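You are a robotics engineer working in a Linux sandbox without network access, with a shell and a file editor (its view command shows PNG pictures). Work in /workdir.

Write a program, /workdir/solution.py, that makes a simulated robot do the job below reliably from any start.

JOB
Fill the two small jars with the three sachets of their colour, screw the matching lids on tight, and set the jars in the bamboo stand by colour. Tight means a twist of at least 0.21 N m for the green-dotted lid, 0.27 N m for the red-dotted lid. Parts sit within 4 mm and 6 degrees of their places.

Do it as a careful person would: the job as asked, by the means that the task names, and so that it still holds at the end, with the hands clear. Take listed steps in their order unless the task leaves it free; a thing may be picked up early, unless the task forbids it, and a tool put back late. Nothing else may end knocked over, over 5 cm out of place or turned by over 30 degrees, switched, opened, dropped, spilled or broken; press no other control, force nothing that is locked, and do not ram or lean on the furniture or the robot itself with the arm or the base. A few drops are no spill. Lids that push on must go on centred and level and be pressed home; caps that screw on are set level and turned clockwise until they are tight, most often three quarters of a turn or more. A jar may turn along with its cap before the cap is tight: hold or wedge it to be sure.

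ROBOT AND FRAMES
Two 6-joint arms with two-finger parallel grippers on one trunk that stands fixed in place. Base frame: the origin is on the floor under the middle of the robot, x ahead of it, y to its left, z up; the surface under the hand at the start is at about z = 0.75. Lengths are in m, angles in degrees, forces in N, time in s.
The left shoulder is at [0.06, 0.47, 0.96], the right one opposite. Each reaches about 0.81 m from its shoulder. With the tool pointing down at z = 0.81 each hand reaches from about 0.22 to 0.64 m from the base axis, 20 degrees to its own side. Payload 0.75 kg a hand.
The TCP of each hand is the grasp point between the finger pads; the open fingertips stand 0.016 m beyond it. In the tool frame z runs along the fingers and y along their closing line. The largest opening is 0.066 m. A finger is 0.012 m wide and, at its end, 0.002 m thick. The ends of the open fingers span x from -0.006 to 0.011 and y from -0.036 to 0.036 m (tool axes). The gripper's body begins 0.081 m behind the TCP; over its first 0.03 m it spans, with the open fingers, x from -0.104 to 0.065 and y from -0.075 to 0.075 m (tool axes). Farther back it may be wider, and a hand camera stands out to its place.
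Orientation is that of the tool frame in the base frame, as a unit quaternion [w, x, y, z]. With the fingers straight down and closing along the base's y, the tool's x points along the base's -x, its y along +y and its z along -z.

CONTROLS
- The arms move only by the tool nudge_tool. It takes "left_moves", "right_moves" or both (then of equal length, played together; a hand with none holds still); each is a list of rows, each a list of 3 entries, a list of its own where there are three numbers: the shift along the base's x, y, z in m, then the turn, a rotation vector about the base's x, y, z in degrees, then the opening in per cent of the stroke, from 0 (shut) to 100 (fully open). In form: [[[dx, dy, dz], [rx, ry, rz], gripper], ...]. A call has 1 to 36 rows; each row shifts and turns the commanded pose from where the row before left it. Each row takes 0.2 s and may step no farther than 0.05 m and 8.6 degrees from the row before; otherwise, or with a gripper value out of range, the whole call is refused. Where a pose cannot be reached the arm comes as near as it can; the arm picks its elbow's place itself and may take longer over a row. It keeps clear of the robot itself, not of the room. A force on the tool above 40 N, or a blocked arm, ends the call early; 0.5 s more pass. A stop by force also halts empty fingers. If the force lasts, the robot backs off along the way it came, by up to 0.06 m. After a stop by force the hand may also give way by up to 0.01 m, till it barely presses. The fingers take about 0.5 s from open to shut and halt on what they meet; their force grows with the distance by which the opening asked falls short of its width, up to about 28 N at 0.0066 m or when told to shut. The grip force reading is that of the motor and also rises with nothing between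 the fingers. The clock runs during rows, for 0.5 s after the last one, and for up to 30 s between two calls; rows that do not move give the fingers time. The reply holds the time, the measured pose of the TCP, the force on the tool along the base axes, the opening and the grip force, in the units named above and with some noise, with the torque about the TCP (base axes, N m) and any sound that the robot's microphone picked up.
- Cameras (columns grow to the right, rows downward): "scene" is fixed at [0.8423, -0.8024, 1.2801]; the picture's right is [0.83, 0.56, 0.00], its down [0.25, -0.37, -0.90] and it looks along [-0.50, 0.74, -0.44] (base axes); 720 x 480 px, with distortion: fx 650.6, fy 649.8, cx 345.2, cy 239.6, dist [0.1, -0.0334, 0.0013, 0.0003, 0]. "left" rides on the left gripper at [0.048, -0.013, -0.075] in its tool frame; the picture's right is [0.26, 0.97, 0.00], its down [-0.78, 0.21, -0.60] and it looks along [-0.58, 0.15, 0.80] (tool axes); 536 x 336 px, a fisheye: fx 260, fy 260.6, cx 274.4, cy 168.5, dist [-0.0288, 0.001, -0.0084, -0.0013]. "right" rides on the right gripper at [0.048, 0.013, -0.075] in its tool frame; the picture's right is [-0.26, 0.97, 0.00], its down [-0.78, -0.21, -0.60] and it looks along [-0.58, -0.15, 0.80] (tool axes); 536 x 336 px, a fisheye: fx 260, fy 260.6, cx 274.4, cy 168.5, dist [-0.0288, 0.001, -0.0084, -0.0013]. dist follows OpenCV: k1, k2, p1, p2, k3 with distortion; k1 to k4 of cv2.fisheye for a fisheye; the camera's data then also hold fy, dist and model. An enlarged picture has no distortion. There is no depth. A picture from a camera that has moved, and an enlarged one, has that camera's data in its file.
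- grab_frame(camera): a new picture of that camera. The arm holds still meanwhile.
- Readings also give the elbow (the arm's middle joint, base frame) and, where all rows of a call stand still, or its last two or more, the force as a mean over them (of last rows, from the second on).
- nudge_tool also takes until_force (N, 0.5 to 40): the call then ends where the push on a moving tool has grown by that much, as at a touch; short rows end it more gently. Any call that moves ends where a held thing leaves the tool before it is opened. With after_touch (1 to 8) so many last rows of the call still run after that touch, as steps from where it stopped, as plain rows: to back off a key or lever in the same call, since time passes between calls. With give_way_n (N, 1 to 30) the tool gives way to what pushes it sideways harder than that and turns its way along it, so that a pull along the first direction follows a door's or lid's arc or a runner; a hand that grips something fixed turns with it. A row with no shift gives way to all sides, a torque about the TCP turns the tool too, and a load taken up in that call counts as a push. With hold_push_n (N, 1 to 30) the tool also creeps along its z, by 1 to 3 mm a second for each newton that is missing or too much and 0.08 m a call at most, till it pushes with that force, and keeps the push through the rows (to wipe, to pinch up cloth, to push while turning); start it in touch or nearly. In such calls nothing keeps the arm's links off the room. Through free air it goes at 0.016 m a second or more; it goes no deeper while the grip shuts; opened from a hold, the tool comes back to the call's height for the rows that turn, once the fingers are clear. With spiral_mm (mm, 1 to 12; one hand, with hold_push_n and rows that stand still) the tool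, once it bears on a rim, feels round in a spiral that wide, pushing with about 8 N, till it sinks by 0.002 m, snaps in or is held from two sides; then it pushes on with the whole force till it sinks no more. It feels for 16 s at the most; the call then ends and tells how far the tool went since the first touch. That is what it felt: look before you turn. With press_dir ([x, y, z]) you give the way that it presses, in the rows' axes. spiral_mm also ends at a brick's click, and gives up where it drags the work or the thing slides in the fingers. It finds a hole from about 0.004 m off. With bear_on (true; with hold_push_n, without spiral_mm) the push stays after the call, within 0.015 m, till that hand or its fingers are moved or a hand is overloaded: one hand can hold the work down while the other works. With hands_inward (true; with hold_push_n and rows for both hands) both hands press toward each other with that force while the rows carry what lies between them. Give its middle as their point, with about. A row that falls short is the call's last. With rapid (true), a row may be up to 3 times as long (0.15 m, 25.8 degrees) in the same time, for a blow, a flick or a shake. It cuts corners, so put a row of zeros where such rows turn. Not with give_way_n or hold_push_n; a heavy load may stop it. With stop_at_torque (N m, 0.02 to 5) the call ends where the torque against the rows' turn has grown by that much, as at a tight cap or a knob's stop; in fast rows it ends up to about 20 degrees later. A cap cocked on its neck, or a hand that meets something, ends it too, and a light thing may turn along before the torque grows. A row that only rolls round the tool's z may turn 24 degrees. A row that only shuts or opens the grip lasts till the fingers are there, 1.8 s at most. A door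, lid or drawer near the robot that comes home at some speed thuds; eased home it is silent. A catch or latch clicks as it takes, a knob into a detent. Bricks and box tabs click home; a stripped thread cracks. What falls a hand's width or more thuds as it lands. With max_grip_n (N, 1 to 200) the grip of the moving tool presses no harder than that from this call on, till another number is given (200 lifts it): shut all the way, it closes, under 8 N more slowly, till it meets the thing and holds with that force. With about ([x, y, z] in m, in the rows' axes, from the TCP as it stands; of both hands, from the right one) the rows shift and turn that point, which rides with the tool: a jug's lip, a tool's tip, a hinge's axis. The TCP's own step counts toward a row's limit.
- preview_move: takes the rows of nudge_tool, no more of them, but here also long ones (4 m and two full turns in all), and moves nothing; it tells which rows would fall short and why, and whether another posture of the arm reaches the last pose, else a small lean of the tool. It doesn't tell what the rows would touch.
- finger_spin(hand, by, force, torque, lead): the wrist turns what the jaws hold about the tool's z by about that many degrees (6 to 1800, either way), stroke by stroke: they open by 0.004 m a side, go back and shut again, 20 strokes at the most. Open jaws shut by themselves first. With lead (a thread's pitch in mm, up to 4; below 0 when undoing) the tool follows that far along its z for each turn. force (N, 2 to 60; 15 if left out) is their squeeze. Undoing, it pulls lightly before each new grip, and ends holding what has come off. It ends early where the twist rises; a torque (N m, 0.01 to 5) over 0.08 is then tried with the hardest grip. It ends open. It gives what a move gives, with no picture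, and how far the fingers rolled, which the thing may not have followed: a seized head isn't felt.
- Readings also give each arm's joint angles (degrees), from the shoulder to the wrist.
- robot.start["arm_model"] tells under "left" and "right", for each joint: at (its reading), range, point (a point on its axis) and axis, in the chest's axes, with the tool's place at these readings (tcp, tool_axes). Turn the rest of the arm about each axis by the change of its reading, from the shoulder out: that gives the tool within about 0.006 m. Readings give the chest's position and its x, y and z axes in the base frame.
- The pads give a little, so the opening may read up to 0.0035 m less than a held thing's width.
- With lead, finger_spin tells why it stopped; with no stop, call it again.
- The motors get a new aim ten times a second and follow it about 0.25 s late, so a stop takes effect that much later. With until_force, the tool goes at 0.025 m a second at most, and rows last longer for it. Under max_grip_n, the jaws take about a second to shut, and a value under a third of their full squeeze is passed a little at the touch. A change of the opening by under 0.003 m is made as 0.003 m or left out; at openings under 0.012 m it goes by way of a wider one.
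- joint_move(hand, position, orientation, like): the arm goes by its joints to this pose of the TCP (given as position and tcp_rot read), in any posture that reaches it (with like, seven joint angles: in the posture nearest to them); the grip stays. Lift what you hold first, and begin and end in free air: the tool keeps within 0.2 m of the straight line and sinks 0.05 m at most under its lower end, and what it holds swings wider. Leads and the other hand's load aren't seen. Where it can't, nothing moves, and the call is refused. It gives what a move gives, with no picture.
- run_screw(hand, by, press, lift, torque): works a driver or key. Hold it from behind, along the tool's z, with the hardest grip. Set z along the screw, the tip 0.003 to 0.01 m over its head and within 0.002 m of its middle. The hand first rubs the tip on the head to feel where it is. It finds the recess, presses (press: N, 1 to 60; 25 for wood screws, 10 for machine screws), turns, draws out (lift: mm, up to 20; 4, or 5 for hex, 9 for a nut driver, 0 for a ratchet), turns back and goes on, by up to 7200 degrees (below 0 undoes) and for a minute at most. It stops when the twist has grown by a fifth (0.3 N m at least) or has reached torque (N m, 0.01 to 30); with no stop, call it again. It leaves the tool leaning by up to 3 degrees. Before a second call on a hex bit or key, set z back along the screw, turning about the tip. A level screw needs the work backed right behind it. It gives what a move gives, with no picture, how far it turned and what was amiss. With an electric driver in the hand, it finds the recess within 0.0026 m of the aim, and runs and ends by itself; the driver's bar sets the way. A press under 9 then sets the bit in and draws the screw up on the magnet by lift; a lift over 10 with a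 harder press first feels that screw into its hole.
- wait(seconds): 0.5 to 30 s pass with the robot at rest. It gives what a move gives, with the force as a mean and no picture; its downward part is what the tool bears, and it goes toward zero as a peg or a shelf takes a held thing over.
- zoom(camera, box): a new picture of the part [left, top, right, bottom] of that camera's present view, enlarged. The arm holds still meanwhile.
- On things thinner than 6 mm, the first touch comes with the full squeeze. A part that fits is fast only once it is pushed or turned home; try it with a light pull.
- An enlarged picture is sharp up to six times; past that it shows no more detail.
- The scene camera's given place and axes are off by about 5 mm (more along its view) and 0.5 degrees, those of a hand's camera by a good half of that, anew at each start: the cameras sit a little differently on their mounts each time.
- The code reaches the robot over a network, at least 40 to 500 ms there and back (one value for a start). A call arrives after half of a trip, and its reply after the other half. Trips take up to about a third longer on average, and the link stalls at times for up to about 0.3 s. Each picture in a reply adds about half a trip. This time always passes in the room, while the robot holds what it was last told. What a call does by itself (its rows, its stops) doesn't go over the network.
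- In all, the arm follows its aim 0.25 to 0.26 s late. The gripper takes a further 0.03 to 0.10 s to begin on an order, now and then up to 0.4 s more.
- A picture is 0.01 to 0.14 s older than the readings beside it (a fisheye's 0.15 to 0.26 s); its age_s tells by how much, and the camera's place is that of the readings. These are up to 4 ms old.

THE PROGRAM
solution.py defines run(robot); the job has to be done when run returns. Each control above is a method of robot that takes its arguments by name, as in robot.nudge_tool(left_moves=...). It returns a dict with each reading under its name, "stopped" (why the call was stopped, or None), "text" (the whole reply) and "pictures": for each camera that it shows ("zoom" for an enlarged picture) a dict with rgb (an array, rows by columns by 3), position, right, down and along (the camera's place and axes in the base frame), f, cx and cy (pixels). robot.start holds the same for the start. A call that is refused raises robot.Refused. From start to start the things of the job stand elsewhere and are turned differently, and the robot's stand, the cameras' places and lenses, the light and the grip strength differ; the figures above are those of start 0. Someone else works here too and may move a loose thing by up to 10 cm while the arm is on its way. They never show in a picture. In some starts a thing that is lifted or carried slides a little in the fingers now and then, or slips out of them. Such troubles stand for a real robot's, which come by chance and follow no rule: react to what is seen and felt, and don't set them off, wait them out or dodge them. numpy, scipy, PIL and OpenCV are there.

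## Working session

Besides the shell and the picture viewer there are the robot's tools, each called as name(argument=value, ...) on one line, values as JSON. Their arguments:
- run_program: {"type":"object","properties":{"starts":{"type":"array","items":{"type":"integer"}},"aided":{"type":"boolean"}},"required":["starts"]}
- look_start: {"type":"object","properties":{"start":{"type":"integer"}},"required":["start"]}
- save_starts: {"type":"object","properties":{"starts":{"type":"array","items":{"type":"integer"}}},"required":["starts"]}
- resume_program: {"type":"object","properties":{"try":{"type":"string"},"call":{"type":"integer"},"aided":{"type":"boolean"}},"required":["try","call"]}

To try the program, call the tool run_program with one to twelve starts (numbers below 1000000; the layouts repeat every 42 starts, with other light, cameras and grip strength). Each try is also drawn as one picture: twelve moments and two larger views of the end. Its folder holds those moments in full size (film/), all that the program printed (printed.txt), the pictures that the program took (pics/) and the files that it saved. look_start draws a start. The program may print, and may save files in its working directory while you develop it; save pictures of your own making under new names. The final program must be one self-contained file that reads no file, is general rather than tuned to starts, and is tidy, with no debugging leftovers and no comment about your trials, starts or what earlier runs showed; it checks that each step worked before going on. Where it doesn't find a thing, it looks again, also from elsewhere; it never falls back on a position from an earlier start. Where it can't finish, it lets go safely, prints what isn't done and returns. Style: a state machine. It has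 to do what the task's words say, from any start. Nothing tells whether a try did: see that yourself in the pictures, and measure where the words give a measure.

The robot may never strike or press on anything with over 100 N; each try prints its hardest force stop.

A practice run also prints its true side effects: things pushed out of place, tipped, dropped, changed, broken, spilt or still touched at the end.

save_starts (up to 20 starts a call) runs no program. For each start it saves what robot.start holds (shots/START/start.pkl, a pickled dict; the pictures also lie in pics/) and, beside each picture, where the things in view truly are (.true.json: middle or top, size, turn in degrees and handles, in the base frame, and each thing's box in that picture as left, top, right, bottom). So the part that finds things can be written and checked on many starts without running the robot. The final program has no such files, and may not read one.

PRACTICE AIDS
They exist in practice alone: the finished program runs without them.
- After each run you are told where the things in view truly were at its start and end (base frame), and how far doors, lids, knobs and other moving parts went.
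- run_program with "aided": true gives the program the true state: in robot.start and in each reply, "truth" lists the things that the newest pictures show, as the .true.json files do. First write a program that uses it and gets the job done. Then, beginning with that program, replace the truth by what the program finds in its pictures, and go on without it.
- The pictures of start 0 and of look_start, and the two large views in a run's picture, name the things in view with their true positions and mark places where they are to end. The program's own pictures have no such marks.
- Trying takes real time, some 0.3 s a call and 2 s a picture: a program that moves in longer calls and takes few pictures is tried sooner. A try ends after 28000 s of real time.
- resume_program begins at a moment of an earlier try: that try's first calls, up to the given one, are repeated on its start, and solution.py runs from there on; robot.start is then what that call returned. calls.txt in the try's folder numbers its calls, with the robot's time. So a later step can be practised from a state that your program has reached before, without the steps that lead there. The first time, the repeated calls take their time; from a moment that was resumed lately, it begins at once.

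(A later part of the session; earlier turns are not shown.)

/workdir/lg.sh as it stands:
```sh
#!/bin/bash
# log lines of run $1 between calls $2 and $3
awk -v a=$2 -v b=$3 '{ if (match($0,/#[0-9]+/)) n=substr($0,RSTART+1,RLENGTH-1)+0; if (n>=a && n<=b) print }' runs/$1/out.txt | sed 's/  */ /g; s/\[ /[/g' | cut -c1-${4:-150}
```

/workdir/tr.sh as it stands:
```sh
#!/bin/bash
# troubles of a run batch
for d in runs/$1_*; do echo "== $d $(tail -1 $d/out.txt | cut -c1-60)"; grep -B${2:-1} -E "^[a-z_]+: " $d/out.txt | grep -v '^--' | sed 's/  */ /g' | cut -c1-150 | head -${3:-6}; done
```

run_program(starts=[0,4,5,7,9,11,13,14], aided=true)

```text
start 0: the program ran to its end; ended at 205 s after 125 calls; force stops 0; side effects: tj jar green is still touched; tj green is still touched; picture: runs/020_start0/film.png
truly, at the start (base frame, m): bamboo jar stand middle [0.583, -0.164, 0.762], turned -24.0 degrees; small jar middle [0.546, -0.4, 0.817], turned -121.0 degrees; slim tea sachet middle [0.367, 0.037, 0.816], turned -97.0 degrees; slim tea sachet middle [0.354, -0.074, 0.816], turned -97.0 degrees; slim tea sachet middle [0.404, -0.024, 0.816], turned -97.0 degrees; small jar middle [0.507, -0.303, 0.817], turned 137.0 degrees; slim tea sachet middle [0.361, -0.018, 0.816], turned -97.0 degrees; slim tea sachet middle [0.411, 0.032, 0.816], turned -97.0 degrees; slim tea sachet middle [0.397, -0.079, 0.816], turned -97.0 degrees; green-dotted lid middle [0.418, -0.262, 0.758], turned -85.0 degrees; red-dotted lid middle [0.371, -0.359, 0.758], turned -94.0 degrees; sachet rack middle [0.382, -0.021, 0.775], turned -97.0 degrees; cereal bowl middle [0.68, -0.33, 0.784], turned -90.0 degrees; kitchen scale tare button middle [0.607, 0.041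, 0.769], slid to -0.0 (shut 0.0, open 0.002)
truly, at the end (base frame, m): bamboo jar stand middle [0.583, -0.164, 0.762], turned -24.0 degrees; small jar middle [0.283, -0.157, 0.847], turned -52.0 degrees; slim tea sachet middle [0.21, 0.319, 0.971], turned -46.0 degrees; slim tea sachet middle [0.354, -0.074, 0.816], turned -97.0 degrees; slim tea sachet middle [0.404, -0.024, 0.816], turned -97.0 degrees; small jar middle [0.507, -0.303, 0.817], turned 137.0 degrees; slim tea sachet middle [0.361, -0.018, 0.816], turned -97.0 degrees; slim tea sachet middle [0.411, 0.032, 0.816], turned -97.0 degrees; slim tea sachet middle [0.397, -0.079, 0.816], turned -97.0 degrees; green-dotted lid middle [0.418, -0.262, 0.758], turned -85.0 degrees; red-dotted lid middle [0.371, -0.359, 0.758], turned -94.0 degrees; sachet rack middle [0.382, -0.021, 0.775], turned -97.0 degrees; kitchen scale tare button middle [0.607, 0.041, 0.769], slid to -0.0 (shut 0.0, open 0.002); cereal bowl middle [0.68, -0.33, 0.784], turned -90.0 degrees; top desk pedestal drawer middle [0.553, -0.17, 0.503], slid to 0.0 (shut 0.0, open 0.455)
truly, parts that move: kitchen scale tare button slides from 0 (shut) to 2 (open) mm: -0 at the start, -0 to -0 on the way, -0 at the end; top desk pedestal drawer slides from 0 (shut) to 455 (open) mm: 0 at the start, 0 to 0 on the way, 0 at the end
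troubles 5 left 2 2 2
~~~~~~~~~~~^^^^^^^^^^^
  File "solution.py", line 1086, in route
    require(best, f"the {arm.side} arm has no free way")
    ~~~~~~~^^^^^^^^^^^^^^^^^^^^^^^^^^^^^^^^^^^^^^^^^^^^^
  File "solution.py", line 29, in require
    raise Trouble(complaint)
<run_path>.Trouble: the right arm has no free way

start 4: the program ran to its end; ended at 992 s after 536 calls; force stops 0; side effects: none; picture: runs/020_start4/film.png
truly, at the start (base frame, m): bamboo jar stand middle [0.397, -0.088, 0.762], turned 28.0 degrees; small jar middle [0.427, -0.328, 0.817], turned -71.0 degrees; slim tea sachet middle [0.374, 0.177, 0.816], turned -97.0 degrees; slim tea sachet middle [0.36, 0.066, 0.816], turned -97.0 degrees; slim tea sachet middle [0.411, 0.116, 0.816], turned -97.0 degrees; small jar middle [0.473, -0.22, 0.817], turned 3.0 degrees; slim tea sachet middle [0.367, 0.122, 0.816], turned -97.0 degrees; slim tea sachet middle [0.418, 0.172, 0.816], turned -97.0 degrees; slim tea sachet middle [0.403, 0.061, 0.816], turned -97.0 degrees; green-dotted lid middle [0.339, -0.216, 0.758], turned -85.0 degrees; red-dotted lid middle [0.345, -0.315, 0.758], turned -90.0 degrees; sachet rack middle [0.389, 0.119, 0.775], turned -97.0 degrees; kitchen scale tare button middle [0.557, 0.09, 0.769], slid to -0.0 (shut 0.0, open 0.002); cereal bowl middle [0.63, -0.28, 0.784], turned -90.0 degrees; kitchen scale middle [0.64, 0.15, 0.759], turned -87.0 degrees
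truly, at the end (base frame, m): bamboo jar stand middle [0.397, -0.088, 0.762], turned 28.0 degrees; small jar middle [0.355, -0.111, 0.822], turned -56.0 degrees; slim tea sachet middle [0.362, -0.104, 0.82], turned -45.0 degrees; slim tea sachet middle [0.351, -0.114, 0.82], turned -45.0 degrees; slim tea sachet middle [0.355, -0.107, 0.82], turned -45.0 degrees; small jar middle [0.439, -0.065, 0.822], turned 54.0 degrees; slim tea sachet middle [0.444, -0.063, 0.82], turned -31.0 degrees; slim tea sachet middle [0.444, -0.054, 0.82], turned -25.0 degrees; slim tea sachet middle [0.439, -0.072, 0.82], turned -33.0 degrees; green-dotted lid middle [0.355, -0.111, 0.884], turned 63.0 degrees; red-dotted lid middle [0.439, -0.065, 0.884], turned 88.0 degrees; sachet rack middle [0.389, 0.119, 0.775], turned -97.0 degrees
truly, parts that move: kitchen scale tare button slides from 0 (shut) to 2 (open) mm: -0 at the start, -0 to -0 on the way, -0 at the end; top desk pedestal drawer slides from 0 (shut) to 455 (open) mm: 0 at the start, 0 to 0 on the way, 0 at the end; dial turns from 0 (shut) to 355 (open) degrees: 0 at the start, 0 to 0 on the way, 0 at the end
troubles 1 left 0 0 0

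start 5: the program ran to its end; ended at 180 s after 130 calls; force stops 0; side effects: tj jar green is still touched; tj green is still touched; picture: runs/020_start5/film.png
truly, at the start (base frame, m): bamboo jar stand middle [0.5, 0.017, 0.762], turned 175.0 degrees; small jar middle [0.531, -0.272, 0.817], turned -44.0 degrees; slim tea sachet middle [0.497, 0.237, 0.816], turned -90.0 degrees; slim tea sachet middle [0.497, 0.125, 0.816], turned -90.0 degrees; slim tea sachet middle [0.541, 0.182, 0.816], turned -90.0 degrees; small jar middle [0.59, -0.158, 0.817], turned -19.0 degrees; slim tea sachet middle [0.497, 0.181, 0.816], turned -90.0 degrees; slim tea sachet middle [0.541, 0.238, 0.816], turned -90.0 degrees; slim tea sachet middle [0.541, 0.126, 0.816], turned -90.0 degrees; green-dotted lid middle [0.499, -0.103, 0.758], turned -108.0 degrees; red-dotted lid middle [0.445, -0.265, 0.758], turned -90.0 degrees; sachet rack middle [0.519, 0.181, 0.775], turned -90.0 degrees; kitchen scale tare button middle [0.657, 0.14, 0.769], slid to -0.0 (shut 0.0, open 0.002); kitchen scale middle [0.74, 0.2, 0.759], turned -87.0 degrees
truly, at the end (base frame, m): bamboo jar stand middle [0.5, 0.017, 0.762], turned 175.0 degrees; small jar middle [0.406, -0.039, 0.882], turned -33.0 degrees; slim tea sachet middle [0.211, 0.32, 0.978], turned -46.0 degrees; slim tea sachet middle [0.497, 0.125, 0.816], turned -90.0 degrees; slim tea sachet middle [0.541, 0.182, 0.816], turned -90.0 degrees; small jar middle [0.59, -0.158, 0.817], turned -19.0 degrees; slim tea sachet middle [0.497, 0.181, 0.816], turned -90.0 degrees; slim tea sachet middle [0.541, 0.238, 0.816], turned -90.0 degrees; slim tea sachet middle [0.541, 0.126, 0.816], turned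 -90.0 degrees; green-dotted lid middle [0.499, -0.103, 0.758], turned -108.0 degrees; red-dotted lid middle [0.445, -0.265, 0.758], turned -90.0 degrees; sachet rack middle [0.519, 0.181, 0.775], turned -90.0 degrees; kitchen scale tare button middle [0.657, 0.14, 0.769], slid to -0.0 (shut 0.0, open 0.002); cereal bowl middle [0.73, -0.23, 0.784], turned -90.0 degrees; kitchen scale middle [0.74, 0.2, 0.759], turned -87.0 degrees; top desk pedestal drawer middle [0.603, -0.07, 0.503], slid to 0.0 (shut 0.0, open 0.455)
truly, parts that move: kitchen scale tare button slides from 0 (shut) to 2 (open) mm: -0 at the start, -0 to -0 on the way, -0 at the end; top desk pedestal drawer slides from 0 (shut) to 455 (open) mm: 0 at the start, 0 to 0 on the way, 0 at the end
troubles 5 left 2 2 2
~~~~~~~~~~~^^^^^^^^^^^
  File "solution.py", line 1086, in route
    require(best, f"the {arm.side} arm has no free way")
    ~~~~~~~^^^^^^^^^^^^^^^^^^^^^^^^^^^^^^^^^^^^^^^^^^^^^
  File "solution.py", line 29, in require
    raise Trouble(complaint)
<run_path>.Trouble: the right arm has no free way

start 7: the program ran to its end; ended at 215 s after 142 calls; force stops 0; side effects: tj jar green is still touched; tj green is still touched; picture: runs/020_start7/film.png
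truly, at the start (base frame, m): bamboo jar stand middle [0.563, -0.069, 0.762], turned -19.0 degrees; small jar middle [0.556, -0.323, 0.817], turned 14.0 degrees; slim tea sachet middle [0.373, 0.115, 0.816], turned -101.0 degrees; slim tea sachet middle [0.353, 0.004, 0.816], turned -101.0 degrees; slim tea sachet middle [0.406, 0.051, 0.816], turned -101.0 degrees; small jar middle [0.556, -0.192, 0.817], turned -86.0 degrees; slim tea sachet middle [0.363, 0.059, 0.816], turned -101.0 degrees; slim tea sachet middle [0.417, 0.106, 0.816], turned -101.0 degrees; slim tea sachet middle [0.396, -0.004, 0.816], turned -101.0 degrees; green-dotted lid middle [0.395, -0.211, 0.758], turned -91.0 degrees; red-dotted lid middle [0.388, -0.297, 0.758], turned -94.0 degrees; sachet rack middle [0.385, 0.055, 0.775], turned -101.0 degrees; kitchen scale tare button middle [0.607, 0.09, 0.769], slid to -0.0 (shut 0.0, open 0.002); kitchen scale middle [0.69, 0.15, 0.759], turned -87.0 degrees
truly, at the end (base frame, m): bamboo jar stand middle [0.563, -0.069, 0.762], turned -19.0 degrees; small jar middle [0.36, -0.109, 0.848], turned 77.0 degrees; slim tea sachet middle [0.209, 0.325, 0.963], turned -45.0 degrees; slim tea sachet middle [0.353, 0.004, 0.816], turned -101.0 degrees; slim tea sachet middle [0.406, 0.051, 0.816], turned -101.0 degrees; small jar middle [0.556, -0.192, 0.817], turned -86.0 degrees; slim tea sachet middle [0.363, 0.059, 0.816], turned -101.0 degrees; slim tea sachet middle [0.417, 0.106, 0.816], turned -101.0 degrees; slim tea sachet middle [0.396, -0.004, 0.816], turned -101.0 degrees; green-dotted lid middle [0.395, -0.211, 0.758], turned -91.0 degrees; red-dotted lid middle [0.388, -0.297, 0.758], turned -94.0 degrees; sachet rack middle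 [0.385, 0.055, 0.775], turned -101.0 degrees; kitchen scale tare button middle [0.607, 0.09, 0.769], slid to -0.0 (shut 0.0, open 0.002); cereal bowl middle [0.68, -0.28, 0.784], turned -90.0 degrees; top desk pedestal drawer middle [0.553, -0.12, 0.503], slid to 0.0 (shut 0.0, open 0.455); kitchen scale middle [0.69, 0.15, 0.759], turned -87.0 degrees
truly, parts that move: kitchen scale tare button slides from 0 (shut) to 2 (open) mm: -0 at the start, -0 to -0 on the way, -0 at the end; top desk pedestal drawer slides from 0 (shut) to 455 (open) mm: 0 at the start, 0 to 0 on the way, 0 at the end
troubles 5 left 2 2 2
~~~~~~~~~~~^^^^^^^^^^^
  File "solution.py", line 1086, in route
    require(best, f"the {arm.side} arm has no free way")
    ~~~~~~~^^^^^^^^^^^^^^^^^^^^^^^^^^^^^^^^^^^^^^^^^^^^^
  File "solution.py", line 29, in require
    raise Trouble(complaint)
<run_path>.Trouble: the right arm has no free way

start 9: the program ran to its end; ended at 966 s after 548 calls; force stops 0; side effects: none; picture: runs/020_start9/film.png
truly, at the start (base frame, m): bamboo jar stand middle [0.516, -0.06, 0.762], turned 7.0 degrees; small jar middle [0.379, -0.222, 0.817], turned -121.0 degrees; slim tea sachet middle [0.362, 0.237, 0.816], turned -102.0 degrees; slim tea sachet middle [0.34, 0.127, 0.816], turned -102.0 degrees; slim tea sachet middle [0.394, 0.173, 0.816], turned -102.0 degrees; small jar middle [0.493, -0.18, 0.817], turned 165.0 degrees; slim tea sachet middle [0.351, 0.182, 0.816], turned -102.0 degrees; slim tea sachet middle [0.406, 0.228, 0.816], turned -102.0 degrees; slim tea sachet middle [0.383, 0.118, 0.816], turned -102.0 degrees; green-dotted lid middle [0.346, -0.073, 0.758], turned -121.0 degrees; red-dotted lid middle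 [0.389, -0.32, 0.758], turned -71.0 degrees; sachet rack middle [0.373, 0.177, 0.775], turned -102.0 degrees; cereal bowl middle [0.63, -0.28, 0.784], turned -90.0 degrees; kitchen scale tare button middle [0.557, 0.09, 0.769], slid to -0.0 (shut 0.0, open 0.002); kitchen scale middle [0.64, 0.15, 0.759], turned -87.0 degrees
truly, at the end (base frame, m): bamboo jar stand middle [0.517, -0.06, 0.762], turned 7.0 degrees; small jar middle [0.47, -0.065, 0.822], turned -153.0 degrees; slim tea sachet middle [0.479, -0.063, 0.82], turned -77.0 degrees; slim tea sachet middle [0.465, -0.068, 0.82], turned -77.0 degrees; slim tea sachet middle [0.473, -0.068, 0.82], turned -77.0 degrees; small jar middle [0.565, -0.054, 0.822], turned -164.0 degrees; slim tea sachet middle [0.567, -0.049, 0.82], turned -64.0 degrees; slim tea sachet middle [0.576, -0.05, 0.82], turned -68.0 degrees; slim tea sachet middle [0.56, -0.055, 0.82], turned -67.0 degrees; green-dotted lid middle [0.47, -0.065, 0.884], turned 73.0 degrees; red-dotted lid middle [0.565, -0.054, 0.884], turned 93.0 degrees; sachet rack middle [0.373, 0.177, 0.775], turned -102.0 degrees
truly, parts that move: kitchen scale tare button slides from 0 (shut) to 2 (open) mm: -0 at the start, -0 to -0 on the way, -0 at the end; top desk pedestal drawer slides from 0 (shut) to 455 (open) mm: 0 at the start, 0 to 0 on the way, 0 at the end; dial turns from 0 (shut) to 355 (open) degrees: 0 at the start, 0 to 0 on the way, 0 at the end; printer print button slides from 0 (shut) to 2 (open) mm: -0 at the start, -0 to -0 on the way, -0 at the end
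troubles 0 left 0 0 0

start 11: the program ran to its end; ended at 203 s after 138 calls; force stops 0; side effects: tj jar red is still touched; tj red is still touched; picture: runs/020_start11/film.png
truly, at the start (base frame, m): bamboo jar stand middle [0.447, -0.108, 0.762], turned -42.0 degrees; small jar middle [0.49, -0.377, 0.817], turned -135.0 degrees; slim tea sachet middle [0.34, 0.191, 0.816], turned -79.0 degrees; slim tea sachet middle [0.361, 0.081, 0.816], turned -79.0 degrees; slim tea sachet middle [0.393, 0.144, 0.816], turned -79.0 degrees; small jar middle [0.493, -0.265, 0.817], turned -156.0 degrees; slim tea sachet middle [0.35, 0.136, 0.816], turned -79.0 degrees; slim tea sachet middle [0.383, 0.199, 0.816], turned -79.0 degrees; slim tea sachet middle [0.404, 0.089, 0.816], turned -79.0 degrees; green-dotted lid middle [0.307, -0.281, 0.758], turned -73.0 degrees; red-dotted lid middle [0.376, -0.379, 0.758], turned -83.0 degrees; sachet rack middle [0.372, 0.14, 0.775], turned -79.0 degrees; kitchen scale tare button middle [0.557, 0.041, 0.769], slid to -0.0 (shut 0.0, open 0.002); kitchen scale middle [0.64, 0.1, 0.759], turned -87.0 degrees
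truly, at the end (base frame, m): bamboo jar stand middle [0.447, -0.108, 0.762], turned -42.0 degrees; small jar middle [0.49, -0.377, 0.817], turned -135.0 degrees; slim tea sachet middle [0.34, 0.191, 0.816], turned -79.0 degrees; slim tea sachet middle [0.361, 0.081, 0.816], turned -79.0 degrees; slim tea sachet middle [0.393, 0.144, 0.816], turned -79.0 degrees; small jar middle [0.326, -0.037, 0.848], turned -95.0 degrees; slim tea sachet middle [0.35, 0.136, 0.816], turned -79.0 degrees; slim tea sachet middle [0.209, 0.32, 0.978], turned -45.0 degrees; slim tea sachet middle [0.404, 0.089, 0.816], turned -79.0 degrees; green-dotted lid middle [0.307, -0.281, 0.758], turned -73.0 degrees; red-dotted lid middle [0.376, -0.379, 0.758], turned -83.0 degrees; sachet rack middle [0.372, 0.14, 0.775], turned -79.0 degrees; kitchen scale tare button middle [0.557, 0.041, 0.769], slid to -0.0 (shut 0.0, open 0.002); kitchen scale middle [0.64, 0.1, 0.759], turned -87.0 degrees; cereal bowl middle [0.63, -0.33, 0.784], turned -90.0 degrees
truly, parts that move: kitchen scale tare button slides from 0 (shut) to 2 (open) mm: -0 at the start, -0 to -0 on the way, -0 at the end
troubles 5 left 2 2 2
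~~~~~~~~~~~^^^^^^^^^^^
  File "solution.py", line 1086, in route
    require(best, f"the {arm.side} arm has no free way")
    ~~~~~~~^^^^^^^^^^^^^^^^^^^^^^^^^^^^^^^^^^^^^^^^^^^^^
  File "solution.py", line 29, in require
    raise Trouble(complaint)
<run_path>.Trouble: the right arm has no free way

start 13: the program ran to its end; ended at 162 s after 126 calls; force stops 0; side effects: tj jar green is still touched; tj green is still touched; picture: runs/020_start13/film.png
truly, at the start (base frame, m): bamboo jar stand middle [0.547, -0.003, 0.762], turned -27.0 degrees; small jar middle [0.443, -0.296, 0.817], turned -12.0 degrees; slim tea sachet middle [0.38, 0.258, 0.816], turned -112.0 degrees; slim tea sachet middle [0.337, 0.154, 0.816], turned -112.0 degrees; slim tea sachet middle [0.399, 0.189, 0.816], turned -112.0 degrees; small jar middle [0.452, -0.148, 0.817], turned 151.0 degrees; slim tea sachet middle [0.359, 0.206, 0.816], turned -112.0 degrees; slim tea sachet middle [0.421, 0.241, 0.816], turned -112.0 degrees; slim tea sachet middle [0.378, 0.137, 0.816], turned -112.0 degrees; green-dotted lid middle [0.348, -0.139, 0.758], turned -87.0 degrees; red-dotted lid middle [0.317, -0.242, 0.758], turned -103.0 degrees; sachet rack middle [0.379, 0.198, 0.775], turned -112.0 degrees; kitchen scale tare button middle [0.557, 0.14, 0.769], slid to -0.0 (shut 0.0, open 0.002); cereal bowl middle [0.63, -0.23, 0.784], turned -90.0 degrees; kitchen scale middle [0.64, 0.2, 0.759], turned -87.0 degrees; big white box middle [0.641, 0.515, 0.827], turned -92.0 degrees
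truly, at the end (base frame, m): bamboo jar stand middle [0.547, -0.003, 0.762], turned -27.0 degrees; small jar middle [0.326, -0.037, 0.845], turned 26.0 degrees; slim tea sachet middle [0.212, 0.322, 0.975], turned -45.0 degrees; slim tea sachet middle [0.337, 0.154, 0.816], turned -112.0 degrees; slim tea sachet middle [0.399, 0.189, 0.816], turned -112.0 degrees; small jar middle [0.452, -0.148, 0.817], turned 151.0 degrees; slim tea sachet middle [0.359, 0.206, 0.816], turned -112.0 degrees; slim tea sachet middle [0.421, 0.241, 0.816], turned -112.0 degrees; slim tea sachet middle [0.378, 0.137, 0.816], turned -112.0 degrees; green-dotted lid middle [0.348, -0.139, 0.758], turned -87.0 degrees; red-dotted lid middle [0.317, -0.242, 0.758], turned -103.0 degrees; sachet rack middle [0.379, 0.198, 0.775], turned -112.0 degrees; kitchen scale tare button middle [0.557, 0.14, 0.769], slid to -0.0 (shut 0.0, open 0.002); cereal bowl middle [0.63, -0.23, 0.784], turned -90.0 degrees; top desk pedestal drawer middle [0.503, -0.07, 0.503], slid to 0.0 (shut 0.0, open 0.455); kitchen scale middle [0.64, 0.2, 0.759], turned -87.0 degrees
truly, parts that move: kitchen scale tare button slides from 0 (shut) to 2 (open) mm: -0 at the start, -0 to -0 on the way, -0 at the end; top desk pedestal drawer slides from 0 (shut) to 455 (open) mm: 0 at the start, 0 to 0 on the way, 0 at the end
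troubles 5 left 2 2 2
~~~~~~~~~~~^^^^^^^^^^^
  File "solution.py", line 1086, in route
    require(best, f"the {arm.side} arm has no free way")
    ~~~~~~~^^^^^^^^^^^^^^^^^^^^^^^^^^^^^^^^^^^^^^^^^^^^^
  File "solution.py", line 29, in require
    raise Trouble(complaint)
<run_path>.Trouble: the right arm has no free way

start 14: the program ran to its end; ended at 1099 s after 622 calls; force stops 0; side effects: none; picture: runs/020_start14/film.png
truly, at the start (base frame, m): bamboo jar stand middle [0.535, -0.008, 0.762], turned -171.0 degrees; small jar middle [0.462, -0.267, 0.817], turned -98.0 degrees; slim tea sachet middle [0.331, 0.285, 0.816], turned -91.0 degrees; slim tea sachet middle [0.328, 0.173, 0.816], turned -91.0 degrees; slim tea sachet middle [0.374, 0.228, 0.816], turned -91.0 degrees; small jar middle [0.503, -0.125, 0.817], turned 4.0 degrees; slim tea sachet middle [0.33, 0.229, 0.816], turned -91.0 degrees; slim tea sachet middle [0.375, 0.284, 0.816], turned -91.0 degrees; slim tea sachet middle [0.372, 0.172, 0.816], turned -91.0 degrees; green-dotted lid middle [0.374, -0.143, 0.758], turned -98.0 degrees; red-dotted lid middle [0.349, -0.226, 0.758], turned -86.0 degrees; sachet rack middle [0.352, 0.229, 0.775], turned -91.0 degrees; kitchen scale tare button middle [0.557, 0.14, 0.769], slid to -0.0 (shut 0.0, open 0.002); cereal bowl middle [0.63, -0.23, 0.784], turned -90.0 degrees; kitchen scale middle [0.64, 0.2, 0.759], turned -87.0 degrees
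truly, at the end (base frame, m): bamboo jar stand middle [0.535, -0.008, 0.762], turned -171.0 degrees; small jar middle [0.582, 0.0, 0.822], turned -98.0 degrees; slim tea sachet middle [0.591, -0.002, 0.82], turned -92.0 degrees; slim tea sachet middle [0.576, -0.002, 0.82], turned -89.0 degrees; slim tea sachet middle [0.584, -0.001, 0.82], turned -92.0 degrees; small jar middle [0.49, -0.014, 0.822], turned -9.0 degrees; slim tea sachet middle [0.494, -0.017, 0.82], turned -75.0 degrees; slim tea sachet middle [0.501, -0.01, 0.82], turned -67.0 degrees; slim tea sachet middle [0.485, -0.018, 0.82], turned -79.0 degrees; green-dotted lid middle [0.582, 0.0, 0.884], turned 20.0 degrees; red-dotted lid middle [0.49, -0.014, 0.884], turned 47.0 degrees; sachet rack middle [0.352, 0.229, 0.775], turned -91.0 degrees; kitchen scale tare button middle [0.557, 0.14, 0.769], slid to -0.0 (shut 0.0, open 0.002)
truly, parts that move: kitchen scale tare button slides from 0 (shut) to 2 (open) mm: -0 at the start, -0 to -0 on the way, -0 at the end; dial turns from 0 (shut) to 355 (open) degrees: 0 at the start, 0 to 0 on the way, 0 at the end; printer print button slides from 0 (shut) to 2 (open) mm: -0 at the start, -0 to -0 on the way, -0 at the end; top desk pedestal drawer slides from 0 (shut) to 455 (open) mm: 0 at the start, 0 to 0 on the way, 0 at the end
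troubles 2 left 0 0 0
```

```bash
cd /workdir && ./tr.sh 020 3 8
```

```text
== runs/020_start0 <run_path>.Trouble: the right arm has no free way
#88 insert_sachet green jar t 130 open 6.1 56.6
 #90 sight r green jar OK cov 0.84 odd 0.6 saw [ 0.4 -1.1 -0.2] now [ 270.3 -182. 34.6] y87 t23.5 ERR [-0.4 -0.9 0.1] tilt 23/23.5
 #91 sight l green jar OK cov 0.79 odd 2.1 saw [ 2.1 1.5 -0.5] now [ 270.8 -181.6 34.8] y87 t23.3 ERR [ 0.3 -0.7 0.3] tilt 23/23.3
insert_sachet: the sachet isn't seen over the jar
#96 insert_sachet green jar t 146 open 5.9 56.6
 #98 sight r green jar OK cov 0.89 odd 0.3 saw [-0. -0.6 -0.2] now [ 271.1 -181.7 35. ] y86 t23.2 ERR [-0.5 -0.8 -0.5] tilt 23/23.2
 #99 sight l green jar OK cov 0.78 odd 0.8 saw [ 0.3 -0.1 -0.4] now [ 271.1 -181.8 34.9] y86 t23.3 ERR [-0.4 -0.9 -0.5] tilt 23/23.3
insert_sachet: the sachet isn't seen over the jar
== runs/020_start11 <run_path>.Trouble: the right arm has no free way
#101 insert_sachet red jar t 140 open 6.1 56.6
 #103 sight r red jar OK cov 0.86 odd 0.4 saw [ 0.5 -0.4 -0.7] now [310.1 -60.1 35.7] y72 t24.3 ERR [ 1.8 -1.9 -0.2] tilt 24/24.3
 #104 sight l red jar OK cov 0.66 odd 2.4 saw [1.8 2.2 0.1] now [311. -59. 36.2] y72 t23.9 ERR [ 2.6 -1.3 0.5] tilt 24/23.9
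insert_sachet: the sachet isn't seen over the jar
#109 insert_sachet red jar t 153 open 6.1 56.6
 #111 sight r red jar OK cov 0.88 odd 0.2 saw [ 0.3 -0.1 -0.4] now [310.8 -59.7 36.3] y72 t24.3 ERR [ 2.6 -1.6 -0.6] tilt 24/24.3
 #112 sight l red jar OK cov 0.59 odd 1.6 saw [-0.3 1.1 -0.1] now [311. -59.2 36.6] y72 t24.1 ERR [ 2.8 -1.4 -0.3] tilt 24/24.1
insert_sachet: the sachet isn't seen over the jar
== runs/020_start13 <run_path>.Trouble: the right arm has no free way
#89 insert_sachet green jar t 107 open 6.3 56.9
 #91 sight r green jar OK cov 0.75 odd 0.1 saw [0.6 1.2 0.7] now [310.7 -59.8 35.2] y72 t23.7 ERR [ 2.7 -0.9 2.6] tilt 24/23.7
 #92 sight l green jar OK cov 0.64 odd 3.1 saw [-3.3 0.6 -2. ] now [310. -60. 34.6] y72 t24.0 ERR [ 2.4 -1.1 1.8] tilt 24/24.0
insert_sachet: the sachet isn't seen over the jar
#97 insert_sachet green jar t 119 open 6.3 56.9
 #99 sight r green jar OK cov 0.75 odd 0.1 saw [0.1 0.4 0.5] now [310.3 -60.1 35. ] y72 t23.8 ERR [ 1.5 -1.2 2.3] tilt 24/23.8
 #100 sight l green jar OK cov 0.65 odd 3.2 saw [ 0.7 -0.8 -2.2] now [310.2 -60.6 34.3] y72 t23.8 ERR [ 1.1 -1.6 1.6] tilt 24/23.8
insert_sachet: the sachet isn't seen over the jar
== runs/020_start14 cpu 31.954281385 t 1098.5
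 #292 touch r [ 1.1 5.1 11.9] [ 1.6 -0.9 0.2] F [0.1, 3.3, 10.9]
 #293 touch r [-0.4 4.1 11.9] [ 1.4 -0.6 0.2] F [-1.7, -1.9, 7.8]
 #294 touch r [-0. -0.3 -2.2] [-0. 0.2 0.3] F [0.5, 2.1, -2.6]
set_lid: the red-dotted lid hasn't gone over the neck
 #343 touch r [ 2.2 3.7 13. ] [ 1.4 -1. 0.2] F [1.4, 2.6, 10.6]
 #344 touch r [ 0.2 2.4 13. ] [ 1.3 -0.9 0.2] F [-3.1, -5.0, 8.4]
 #345 touch r [-1. -1.2 -0.9] [-0.3 0.1 0.3] F [-3.5, -7.5, -3.9]
set_lid: the red-dotted lid hasn't gone over the neck
== runs/020_start4 cpu 27.391671452 t 991.7
 #450 touch r [ 0.3 -0.5 -0.2] [ 0.1 0. -0.1] F [0.2, 1.6, 0.3]
 #451 sight r red jar NO cov 0.31 odd -1.0 saw [ -0.8 0.6 -12.7] now [ 481.5 -269.4 25.3] y26 t0.0 ERR [-1.5 -3.4 25.3] tilt 0/0.0
 #452 sight r red jar OK cov 0.76 odd 2.0 saw [ -1.1 -0.2 -24.6] now [ 480.5 -269.5 0.7] y26 t0.2 ERR [-2.3 -3.5 0.7] tilt 0/0.2
take_jar: the red jar has slid in the fingers
== runs/020_start5 <run_path>.Trouble: the right arm has no free way
#92 insert_sachet green jar t 117 open 6.2 56.4
 #94 sight r green jar OK cov 0.88 odd 0.2 saw [-0.3 0.1 -0.3] now [389.9 16.4 66.6] y72 t24.8 ERR [ 0.5 -1.7 -0.6] tilt 24/24.8
 #95 sight l green jar OK cov 0.79 odd 3.0 saw [2.8 1. 1.7] now [390.5 17.2 67.2] y72 t24.4 ERR [ 0.6 -1. 0.2] tilt 24/24.4
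insert_sachet: the sachet isn't seen over the jar
#101 insert_sachet green jar t 132 open 6.2 56.4
 #103 sight r green jar OK cov 0.84 odd 0.2 saw [-0.1 0. -0.4] now [389.4 -60.3 68.1] y72 t23.9 ERR [ 0.5 -1.3 0.4] tilt 24/23.9
 #104 sight l green jar OK cov 0.84 odd 1.4 saw [ 0.7 -0. -1.3] now [389.6 -60.4 67.9] y72 t23.7 ERR [ 0.6 -1.5 0.2] tilt 24/23.7
insert_sachet: the sachet isn't seen over the jar
== runs/020_start7 <run_path>.Trouble: the right arm has no free way
#103 insert_sachet green jar t 143 open 5.9 56.5
 #105 sight r green jar OK cov 0.81 odd 0.2 saw [-0.2 -0. 0.4] now [ 270.3 -100. 34.9] y72 t24.4 ERR [-0.7 -3.9 1. ] tilt 24/24.4
 #106 sight l green jar OK cov 0.74 odd 1.8 saw [ 1.2 -0.3 -1.2] now [ 270.6 -100.6 34.6] y72 t24.5 ERR [-0.3 -4.6 0.6] tilt 24/24.5
insert_sachet: the sachet isn't seen over the jar
#112 insert_sachet green jar t 159 open 5.9 56.5
 #114 sight r green jar OK cov 0.86 odd 0.2 saw [-0. -0.4 0.5] now [ 352.4 -137.2 36.7] y87 t23.1 ERR [-0.1 -5.1 0.3] tilt 23/23.1
 #115 sight l green jar OK cov 0.69 odd 3.8 saw [ 1.9 -1.1 -4.2] now [ 353.4 -137.9 36.1] y87 t23.0 ERR [ 0.7 -5.8 -0.2] tilt 23/23.0
insert_sachet: the sachet isn't seen over the jar
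== runs/020_start9 cpu 42.347824883 t 965.5
```

```bash
cd /workdir && ./lg.sh 020_start9 85 175 170; cat pk.py an40.py
```

```text
 #86 settle l 1 calls [0.2 -0.3 0.6] [0. -0.1 0.2] q [-22. 9. 115. -38. 56. 96.]
 #92 settle l 6 calls [0.7 -0.3 -0.2] [0. -0.2 -0. ] q [-22. 14. 118. -42. 50. 102.]
 #94 touch l [1.4 0.1 1.5] [0.1 -0.2 -0.3] F [0.4, -0.1, -2.0]
#94 insert_sachet green jar t 116 open 6.4 57.4
 #96 sight r green jar OK cov 0.83 odd 0.6 saw [-0.1 1.1 0.4] now [349.5 -21.3 33.4] y72 t24.1 ERR [-1.9 -2.4 1.6] tilt 24/24.1
 #98 sight r sachet OK cov 0.69 odd 1.0 saw [0.2 0.6 1.3] now [395.3 30.1 188.4] y-34 t28.7 ERR [1. 0.8 4.1] tilt 65/28.7
 #99 settle l 1 calls [-0.3 0.2 -0.3] [-0.1 -0.1 0.3] q [-43. 7. 104. -34. 27. 5.]
 #100 touch l [-0.1 0.1 2.6] [-0.2 0.2 0.2] F [1.8, -1.7, 1.2]
 inside: cov 0.00 share 0.23 [-0.1 -0. -0. ] [0. -0. 0.]
 #101 PEEK jar ERR [-1.6 -2.7 2. ] tilt 24/24.0 sachet ERR [1. 0. 4.] tilt 65/24.4
 #102 touch l [-0.2 0.3 0.4] [0. 0.1 0.2] F [-4.2, 3.8, -2.8]
 #104 touch l [1.6 -0.1 0.6] [-0. 0.3 0.2] F [6.2, -4.8, 1.4]
 #105 PEEK jar ERR [-1.7 -2.5 1. ] tilt 24/24.0 sachet 
#105 pick_sachet green jar t 139 open 20.3 57.4
 #108 sight l rack OK cov 0.98 odd 2.8 saw [-0.1 -0.1 -0. ] now [374.7 174. -0.3] y-102 t0.0 ERR [1.7 -3. -0.3] tilt 0/0.0
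 #109 settle l 0 calls [0.1 1.3 -0.1] [0.2 -0.1 0.2] q [-28. 18. 102. -37. 57. 87.]
 #114 settle l 5 calls [-0.3 -0.3 -0.2] [-0.2 0.2 -0.1] q [-28. 22. 104. -40. 52. 93.]
 #116 touch l [0.5 -0.5 -1.3] [-0.1 0.1 0.2] F [-1.7, 1.3, -2.6]
#116 insert_sachet green jar t 162 open 6.1 57.4
 #118 sight r green jar OK cov 0.81 odd 0.4 saw [-0.6 0.7 0.5] now [349.7 -21.3 34.2] y72 t24.1 ERR [-1.6 -2.4 1.4] tilt 24/24.1
 #119 sight l green jar OK cov 0.71 odd 3.4 saw [0.9 1.1 0.1] now [350.4 -21.4 34.6] y71 t24.3 ERR [-0.6 -2.5 1.7] tilt 24/24.3
 #121 sight r sachet OK cov 0.69 odd 1.1 saw [-0.9 1.9 2. ] now [392.8 26.2 192.9] y-34 t28.0 ERR [-0.5 -2. 1.9] tilt 65/28.0
 #124 settle l 3 calls [0.4 -0.4 0.8] [-0.1 -0.2 -0.1] q [-43. 6. 105. -37. 24. 8.]
 #125 touch l [0.3 1.4 0.2] [0.1 -0.1 0. ] F [-4.4, 3.8, -3.3]
 inside: cov 1.00 share 0.23 [2.2 -0. 0. ] [0. -1.6 0. ]
 #126 PEEK jar ERR [-0.6 -2.6 1.8] tilt 24/24.3 sachet ERR [0.4 -2.8 1.3] tilt 66/24.3
 #127 touch l [-0.2 0.6 0.1] [0.1 0.2 0.2] F [0.2, -1.4, -1.8]
 #129 touch l [2.2 0.4 -1.4] [0.1 0.1 -0. ] F [8.8, -7.0, 3.1]
 #130 PEEK jar ERR [-0.6 -3.6 1.8] tilt 24/24.3 sachet 
#130 pick_sachet green jar t 188 open 20.0 57.4
 #133 sight l rack OK cov 0.98 odd 1.9 saw [-0.2 -0.3 0.1] now [374.4 173.5 -0.3] y-102 t0.0 ERR [1.4 -3.5 -0.3] tilt 0/0.0
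 #135 settle l 1 calls [-0.3 -0.5 -1.1] [-0. 0.4 0.2] q [-38. 15. 107. -38. 50. 80.]
 #138 settle l 3 calls [0. 0.2 -0.5] [0.1 0.1 0.1] q [-38. 19. 109. -41. 45. 86.]
 #140 touch l [1. -0.8 1.3] [-0.1 -0.2 0. ] F [3.8, -3.9, -0.4]
#140 insert_sachet green jar t 208 open 6.1 57.4
 #142 sight r green jar OK cov 0.73 odd 0.7 saw [0.1 1.4 0. ] now [350.8 -20.9 34.3] y71 t23.7 ERR [-0.6 -3.6 1.7] tilt 24/23.7
 #143 sight l green jar OK cov 0.78 odd 4.2 saw [-1.8 0.2 -0.3] now [350.5 -21.5 34.2] y71 t24.2 ERR [-0.2 -3.9 1.3] tilt 24/24.2
 #145 sight r sachet OK cov 0.73 odd 0.7 saw [0.4 -0.3 0.1] now [395.1 24.7 192.4] y-34 t27.9 ERR [0.6 -4.5 0.4] tilt 65/27.9
 #148 settle l 3 calls [0.1 -0.1 0.5] [-0.1 0.3 -0. ] q [-43. 6. 104. -36. 26. 6.]
 #149 touch l [-1.5 -0.9 0.8] [-0. 0.1 -0.3] F [2.2, -2.7, 1.1]
 inside: cov 1.00 share 0.27 [2.3 -0. -0. ] [0. -1.7 0. ]
 #150 PEEK jar ERR [-0.2 -4. 1.7] tilt 24/24.2 sachet ERR [-0.2 -5.3 0.2] tilt 66/24.4
 #151 touch l [-1. -0.4 -0.3] [0. -0. -0.] F [-0.2, -2.0, -1.4]
 #153 touch l [0.6 -1.3 0.5] [-0.3 -0.2 -0. ] F [5.3, -4.2, 1.3]
 #154 PEEK jar ERR [-0.2 -4. 1.7] tilt 24/24.2 sachet 
#154 put_jar green jar t 233 open 20.0 57.4
 #156 sight r green jar OK cov 0.70 odd 1.0 saw [0.4 1.2 0.6] now [351.2 -21.2 34.4] y71 t23.6 ERR [-0.1 -4.1 1.8] tilt 24/23.6
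 #159 sight r green jar OK cov 0.64 odd 2.2 saw [1.5 0.8 -1.5] now [543.1 -376.3 22.4] y11 t0.5 ERR [-6.4 -6.7 0.4] tilt 0/0.5
 #160 settle r 1 calls [-0. 0.7 -0.4] [0.2 0.1 -0. ] q [12. 34. 134. -1. -73. -2.]
 #161 touch r [-0. 0.8 4. ] [0.5 -0.6 -0.3] F [-1.0, -0.6, 0.7]
 #163 touch r [0.9 2.1 3.9] [0.3 -0.8 0.2] F [-1.6, -1.1, 0.2]
 #164 sight r green jar OK cov 0.62 odd 2.1 saw [-1.5 1. 0.3] now [539.6 -373.1 0.1] y11 t0.0 ERR [-6.4 -7.2 0.1] tilt 0/0.0
#164 choose_step green jar t 257 open 20.0 66.1
#164 take_jar red jar t 257 open 20.0 66.1
 #167 sight r red jar OK cov 0.98 odd 1.9 saw [1.2 -0.9 0.1] now [489.1 -185.4 0.1] y2 t0.1 ERR [-4. -5.5 0.1] tilt 0/0.1
 #169 settle r 2 calls [-0.4 0.3 1.3] [0.2 -0.3 0.1] q [47. 38. 133. 27. -80. -6.]
 #170 settle r 1 calls [-0.2 0.5 -0.5] [0. -0.2 0.2] q [43. 41. 124. 24. -74. -8.]
 #172 touch r [-0.8 -1.2 -2. ] [-0. 0.3 -0.2] F [-3.9, -4.7, -3.5]
 #173 sight r red jar OK cov 0.83 odd 0.5 saw [-0.1 0.5 0.2] now [487.5 -185.7 23.3] y19 t0.6 ERR [-3.8 -4.8 0.3] tilt 0/0.6
#173 choose_step red jar t 272 open 20.0 56.5
#173 present_jar red jar t 272 open 20.0 56.5
 #175 sight r red jar OK cov 0.86 odd 0.1 saw [-0.2 0.8 0.6] now [348.1 -19.7 36.2] y72 t23.9 ERR [-1.2 -3.1 0.5] tilt 24/23.9
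#175 pick_sachet red jar t 278 open 20.0 56.5
import sys
from devdata import *
ims=[];lab=[]
for a in sys.argv[2:]:
    run,ids=a.split(':'); r,pics,log=load('runs/'+run)
    for i in map(int,ids.split(',')): ims.append(cv2.imread(pics[i][1]['path'])); lab.append(run[4:]+' %d'%i)
n=len(ims); tile(ims,min(n,4),scale=float(sys.argv[1]),labels=lab)
import sys
from devdata import *
run='runs/'+sys.argv[1]; r,pics,log=load(run); sc=Scene(r)
seen={e[0]:e for e in pickle.load(open(run+'/survey.pkl','rb'))['seen']}
ims=[];ids=[int(x) for x in sys.argv[2:]]
for i in ids:
    a,p=pic(sc,pics[i]); _,side,name,before,saw,cam,ok=seen[i]; p.pose=cam; th=[t for t in sc.things if t.name==name][0]
    im=draw(p,th,before,col=(255,255,0)); ims.append(draw(p,th,saw,im))
tile(ims,min(len(ims),3),labels=ids)
```

```bash
cd /workdir && python pk.py 0.7 020_start9:98,101,105,121,126,130,150,154 && cat devdata.py | head -60
```

```text
from lib import *
import pickle,glob,json
np.set_printoptions(suppress=True,linewidth=220,precision=1)
class Rb: pass
def load(run):
    """robot stub, dict call no. -> (camera, data dict with path, last readings), log"""
    r=Rb(); r.start=pickle.load(open(run+'/start.pkl','rb')); log=pickle.load(open(run+'/log.pkl','rb'))
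    files=sorted(glob.glob(run+'/pics/*.png'),key=lambda f:int(f.split('/')[-1].split('_')[0]))[3:]; pics={}; fi=0; last=r.start
    for i,(n,k,rep) in enumerate(log):
        if 'left_position' in rep: last=rep
        for c,p in (rep.get('pictures') or {}).items():
            pics[i+1]=(k.get('camera'),dict(p,path=files[fi],kind=n),last); fi+=1
    return r,pics,log
def pic(scene,entry):
    cam,d,last=entry; d=dict(d,rgb=cv2.imread(d['path'])[...,::-1])
    for a in scene.arms: a._read(last)
    if cam=='scene': return None,Picture(d)
    a=scene.arms[cam=='right']; return a,a._picture(d)
def image(p): return np.ascontiguousarray(p.rgb[...,::-1].astype(np.uint8))
def draw(p,thing,pose,im=None,col=(255,0,255),view=None):
    im=image(p) if im is None else im
    for k,pts,o in thing.outline(apply(inverse(pose),p.eye)):
        if len(pts):
            pts=apply(pose,pts)
            if view: pts=pts[view(pts)]
            for u in p.pixels(pts): cv2.circle(im,(int(u[0]*16),int(u[1]*16)),16,col,-1,cv2.LINE_AA,4)
    return im
def tile(ims,cols,path='tmp/m.png',scale=1.0,labels=None):
    ims=[cv2.resize(i,None,fx=scale,fy=scale,interpolation=cv2.INTER_AREA) for i in ims]; h=max(i.shape[0] for i in ims); w=max(i.shape[1] for i in ims)
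    out=np.zeros((h*-(-len(ims)//cols),w*cols,3),np.uint8)
    for n,i in enumerate(ims):
        if labels: cv2.putText(i,str(labels[n]),(3,14),0,0.5,(0,255,255),1)
        out[n//cols*h:n//cols*h+i.shape[0],n%cols*w:n%cols*w+i.shape[1]]=i
    cv2.imwrite(path,out)
def pz(p): return '%s y%.1f t%.1f' % (p[:3, 3] * 1000 - [0, 0, 750], heading(p[:3, 0]) / DEG, tilt(p) / DEG)
```

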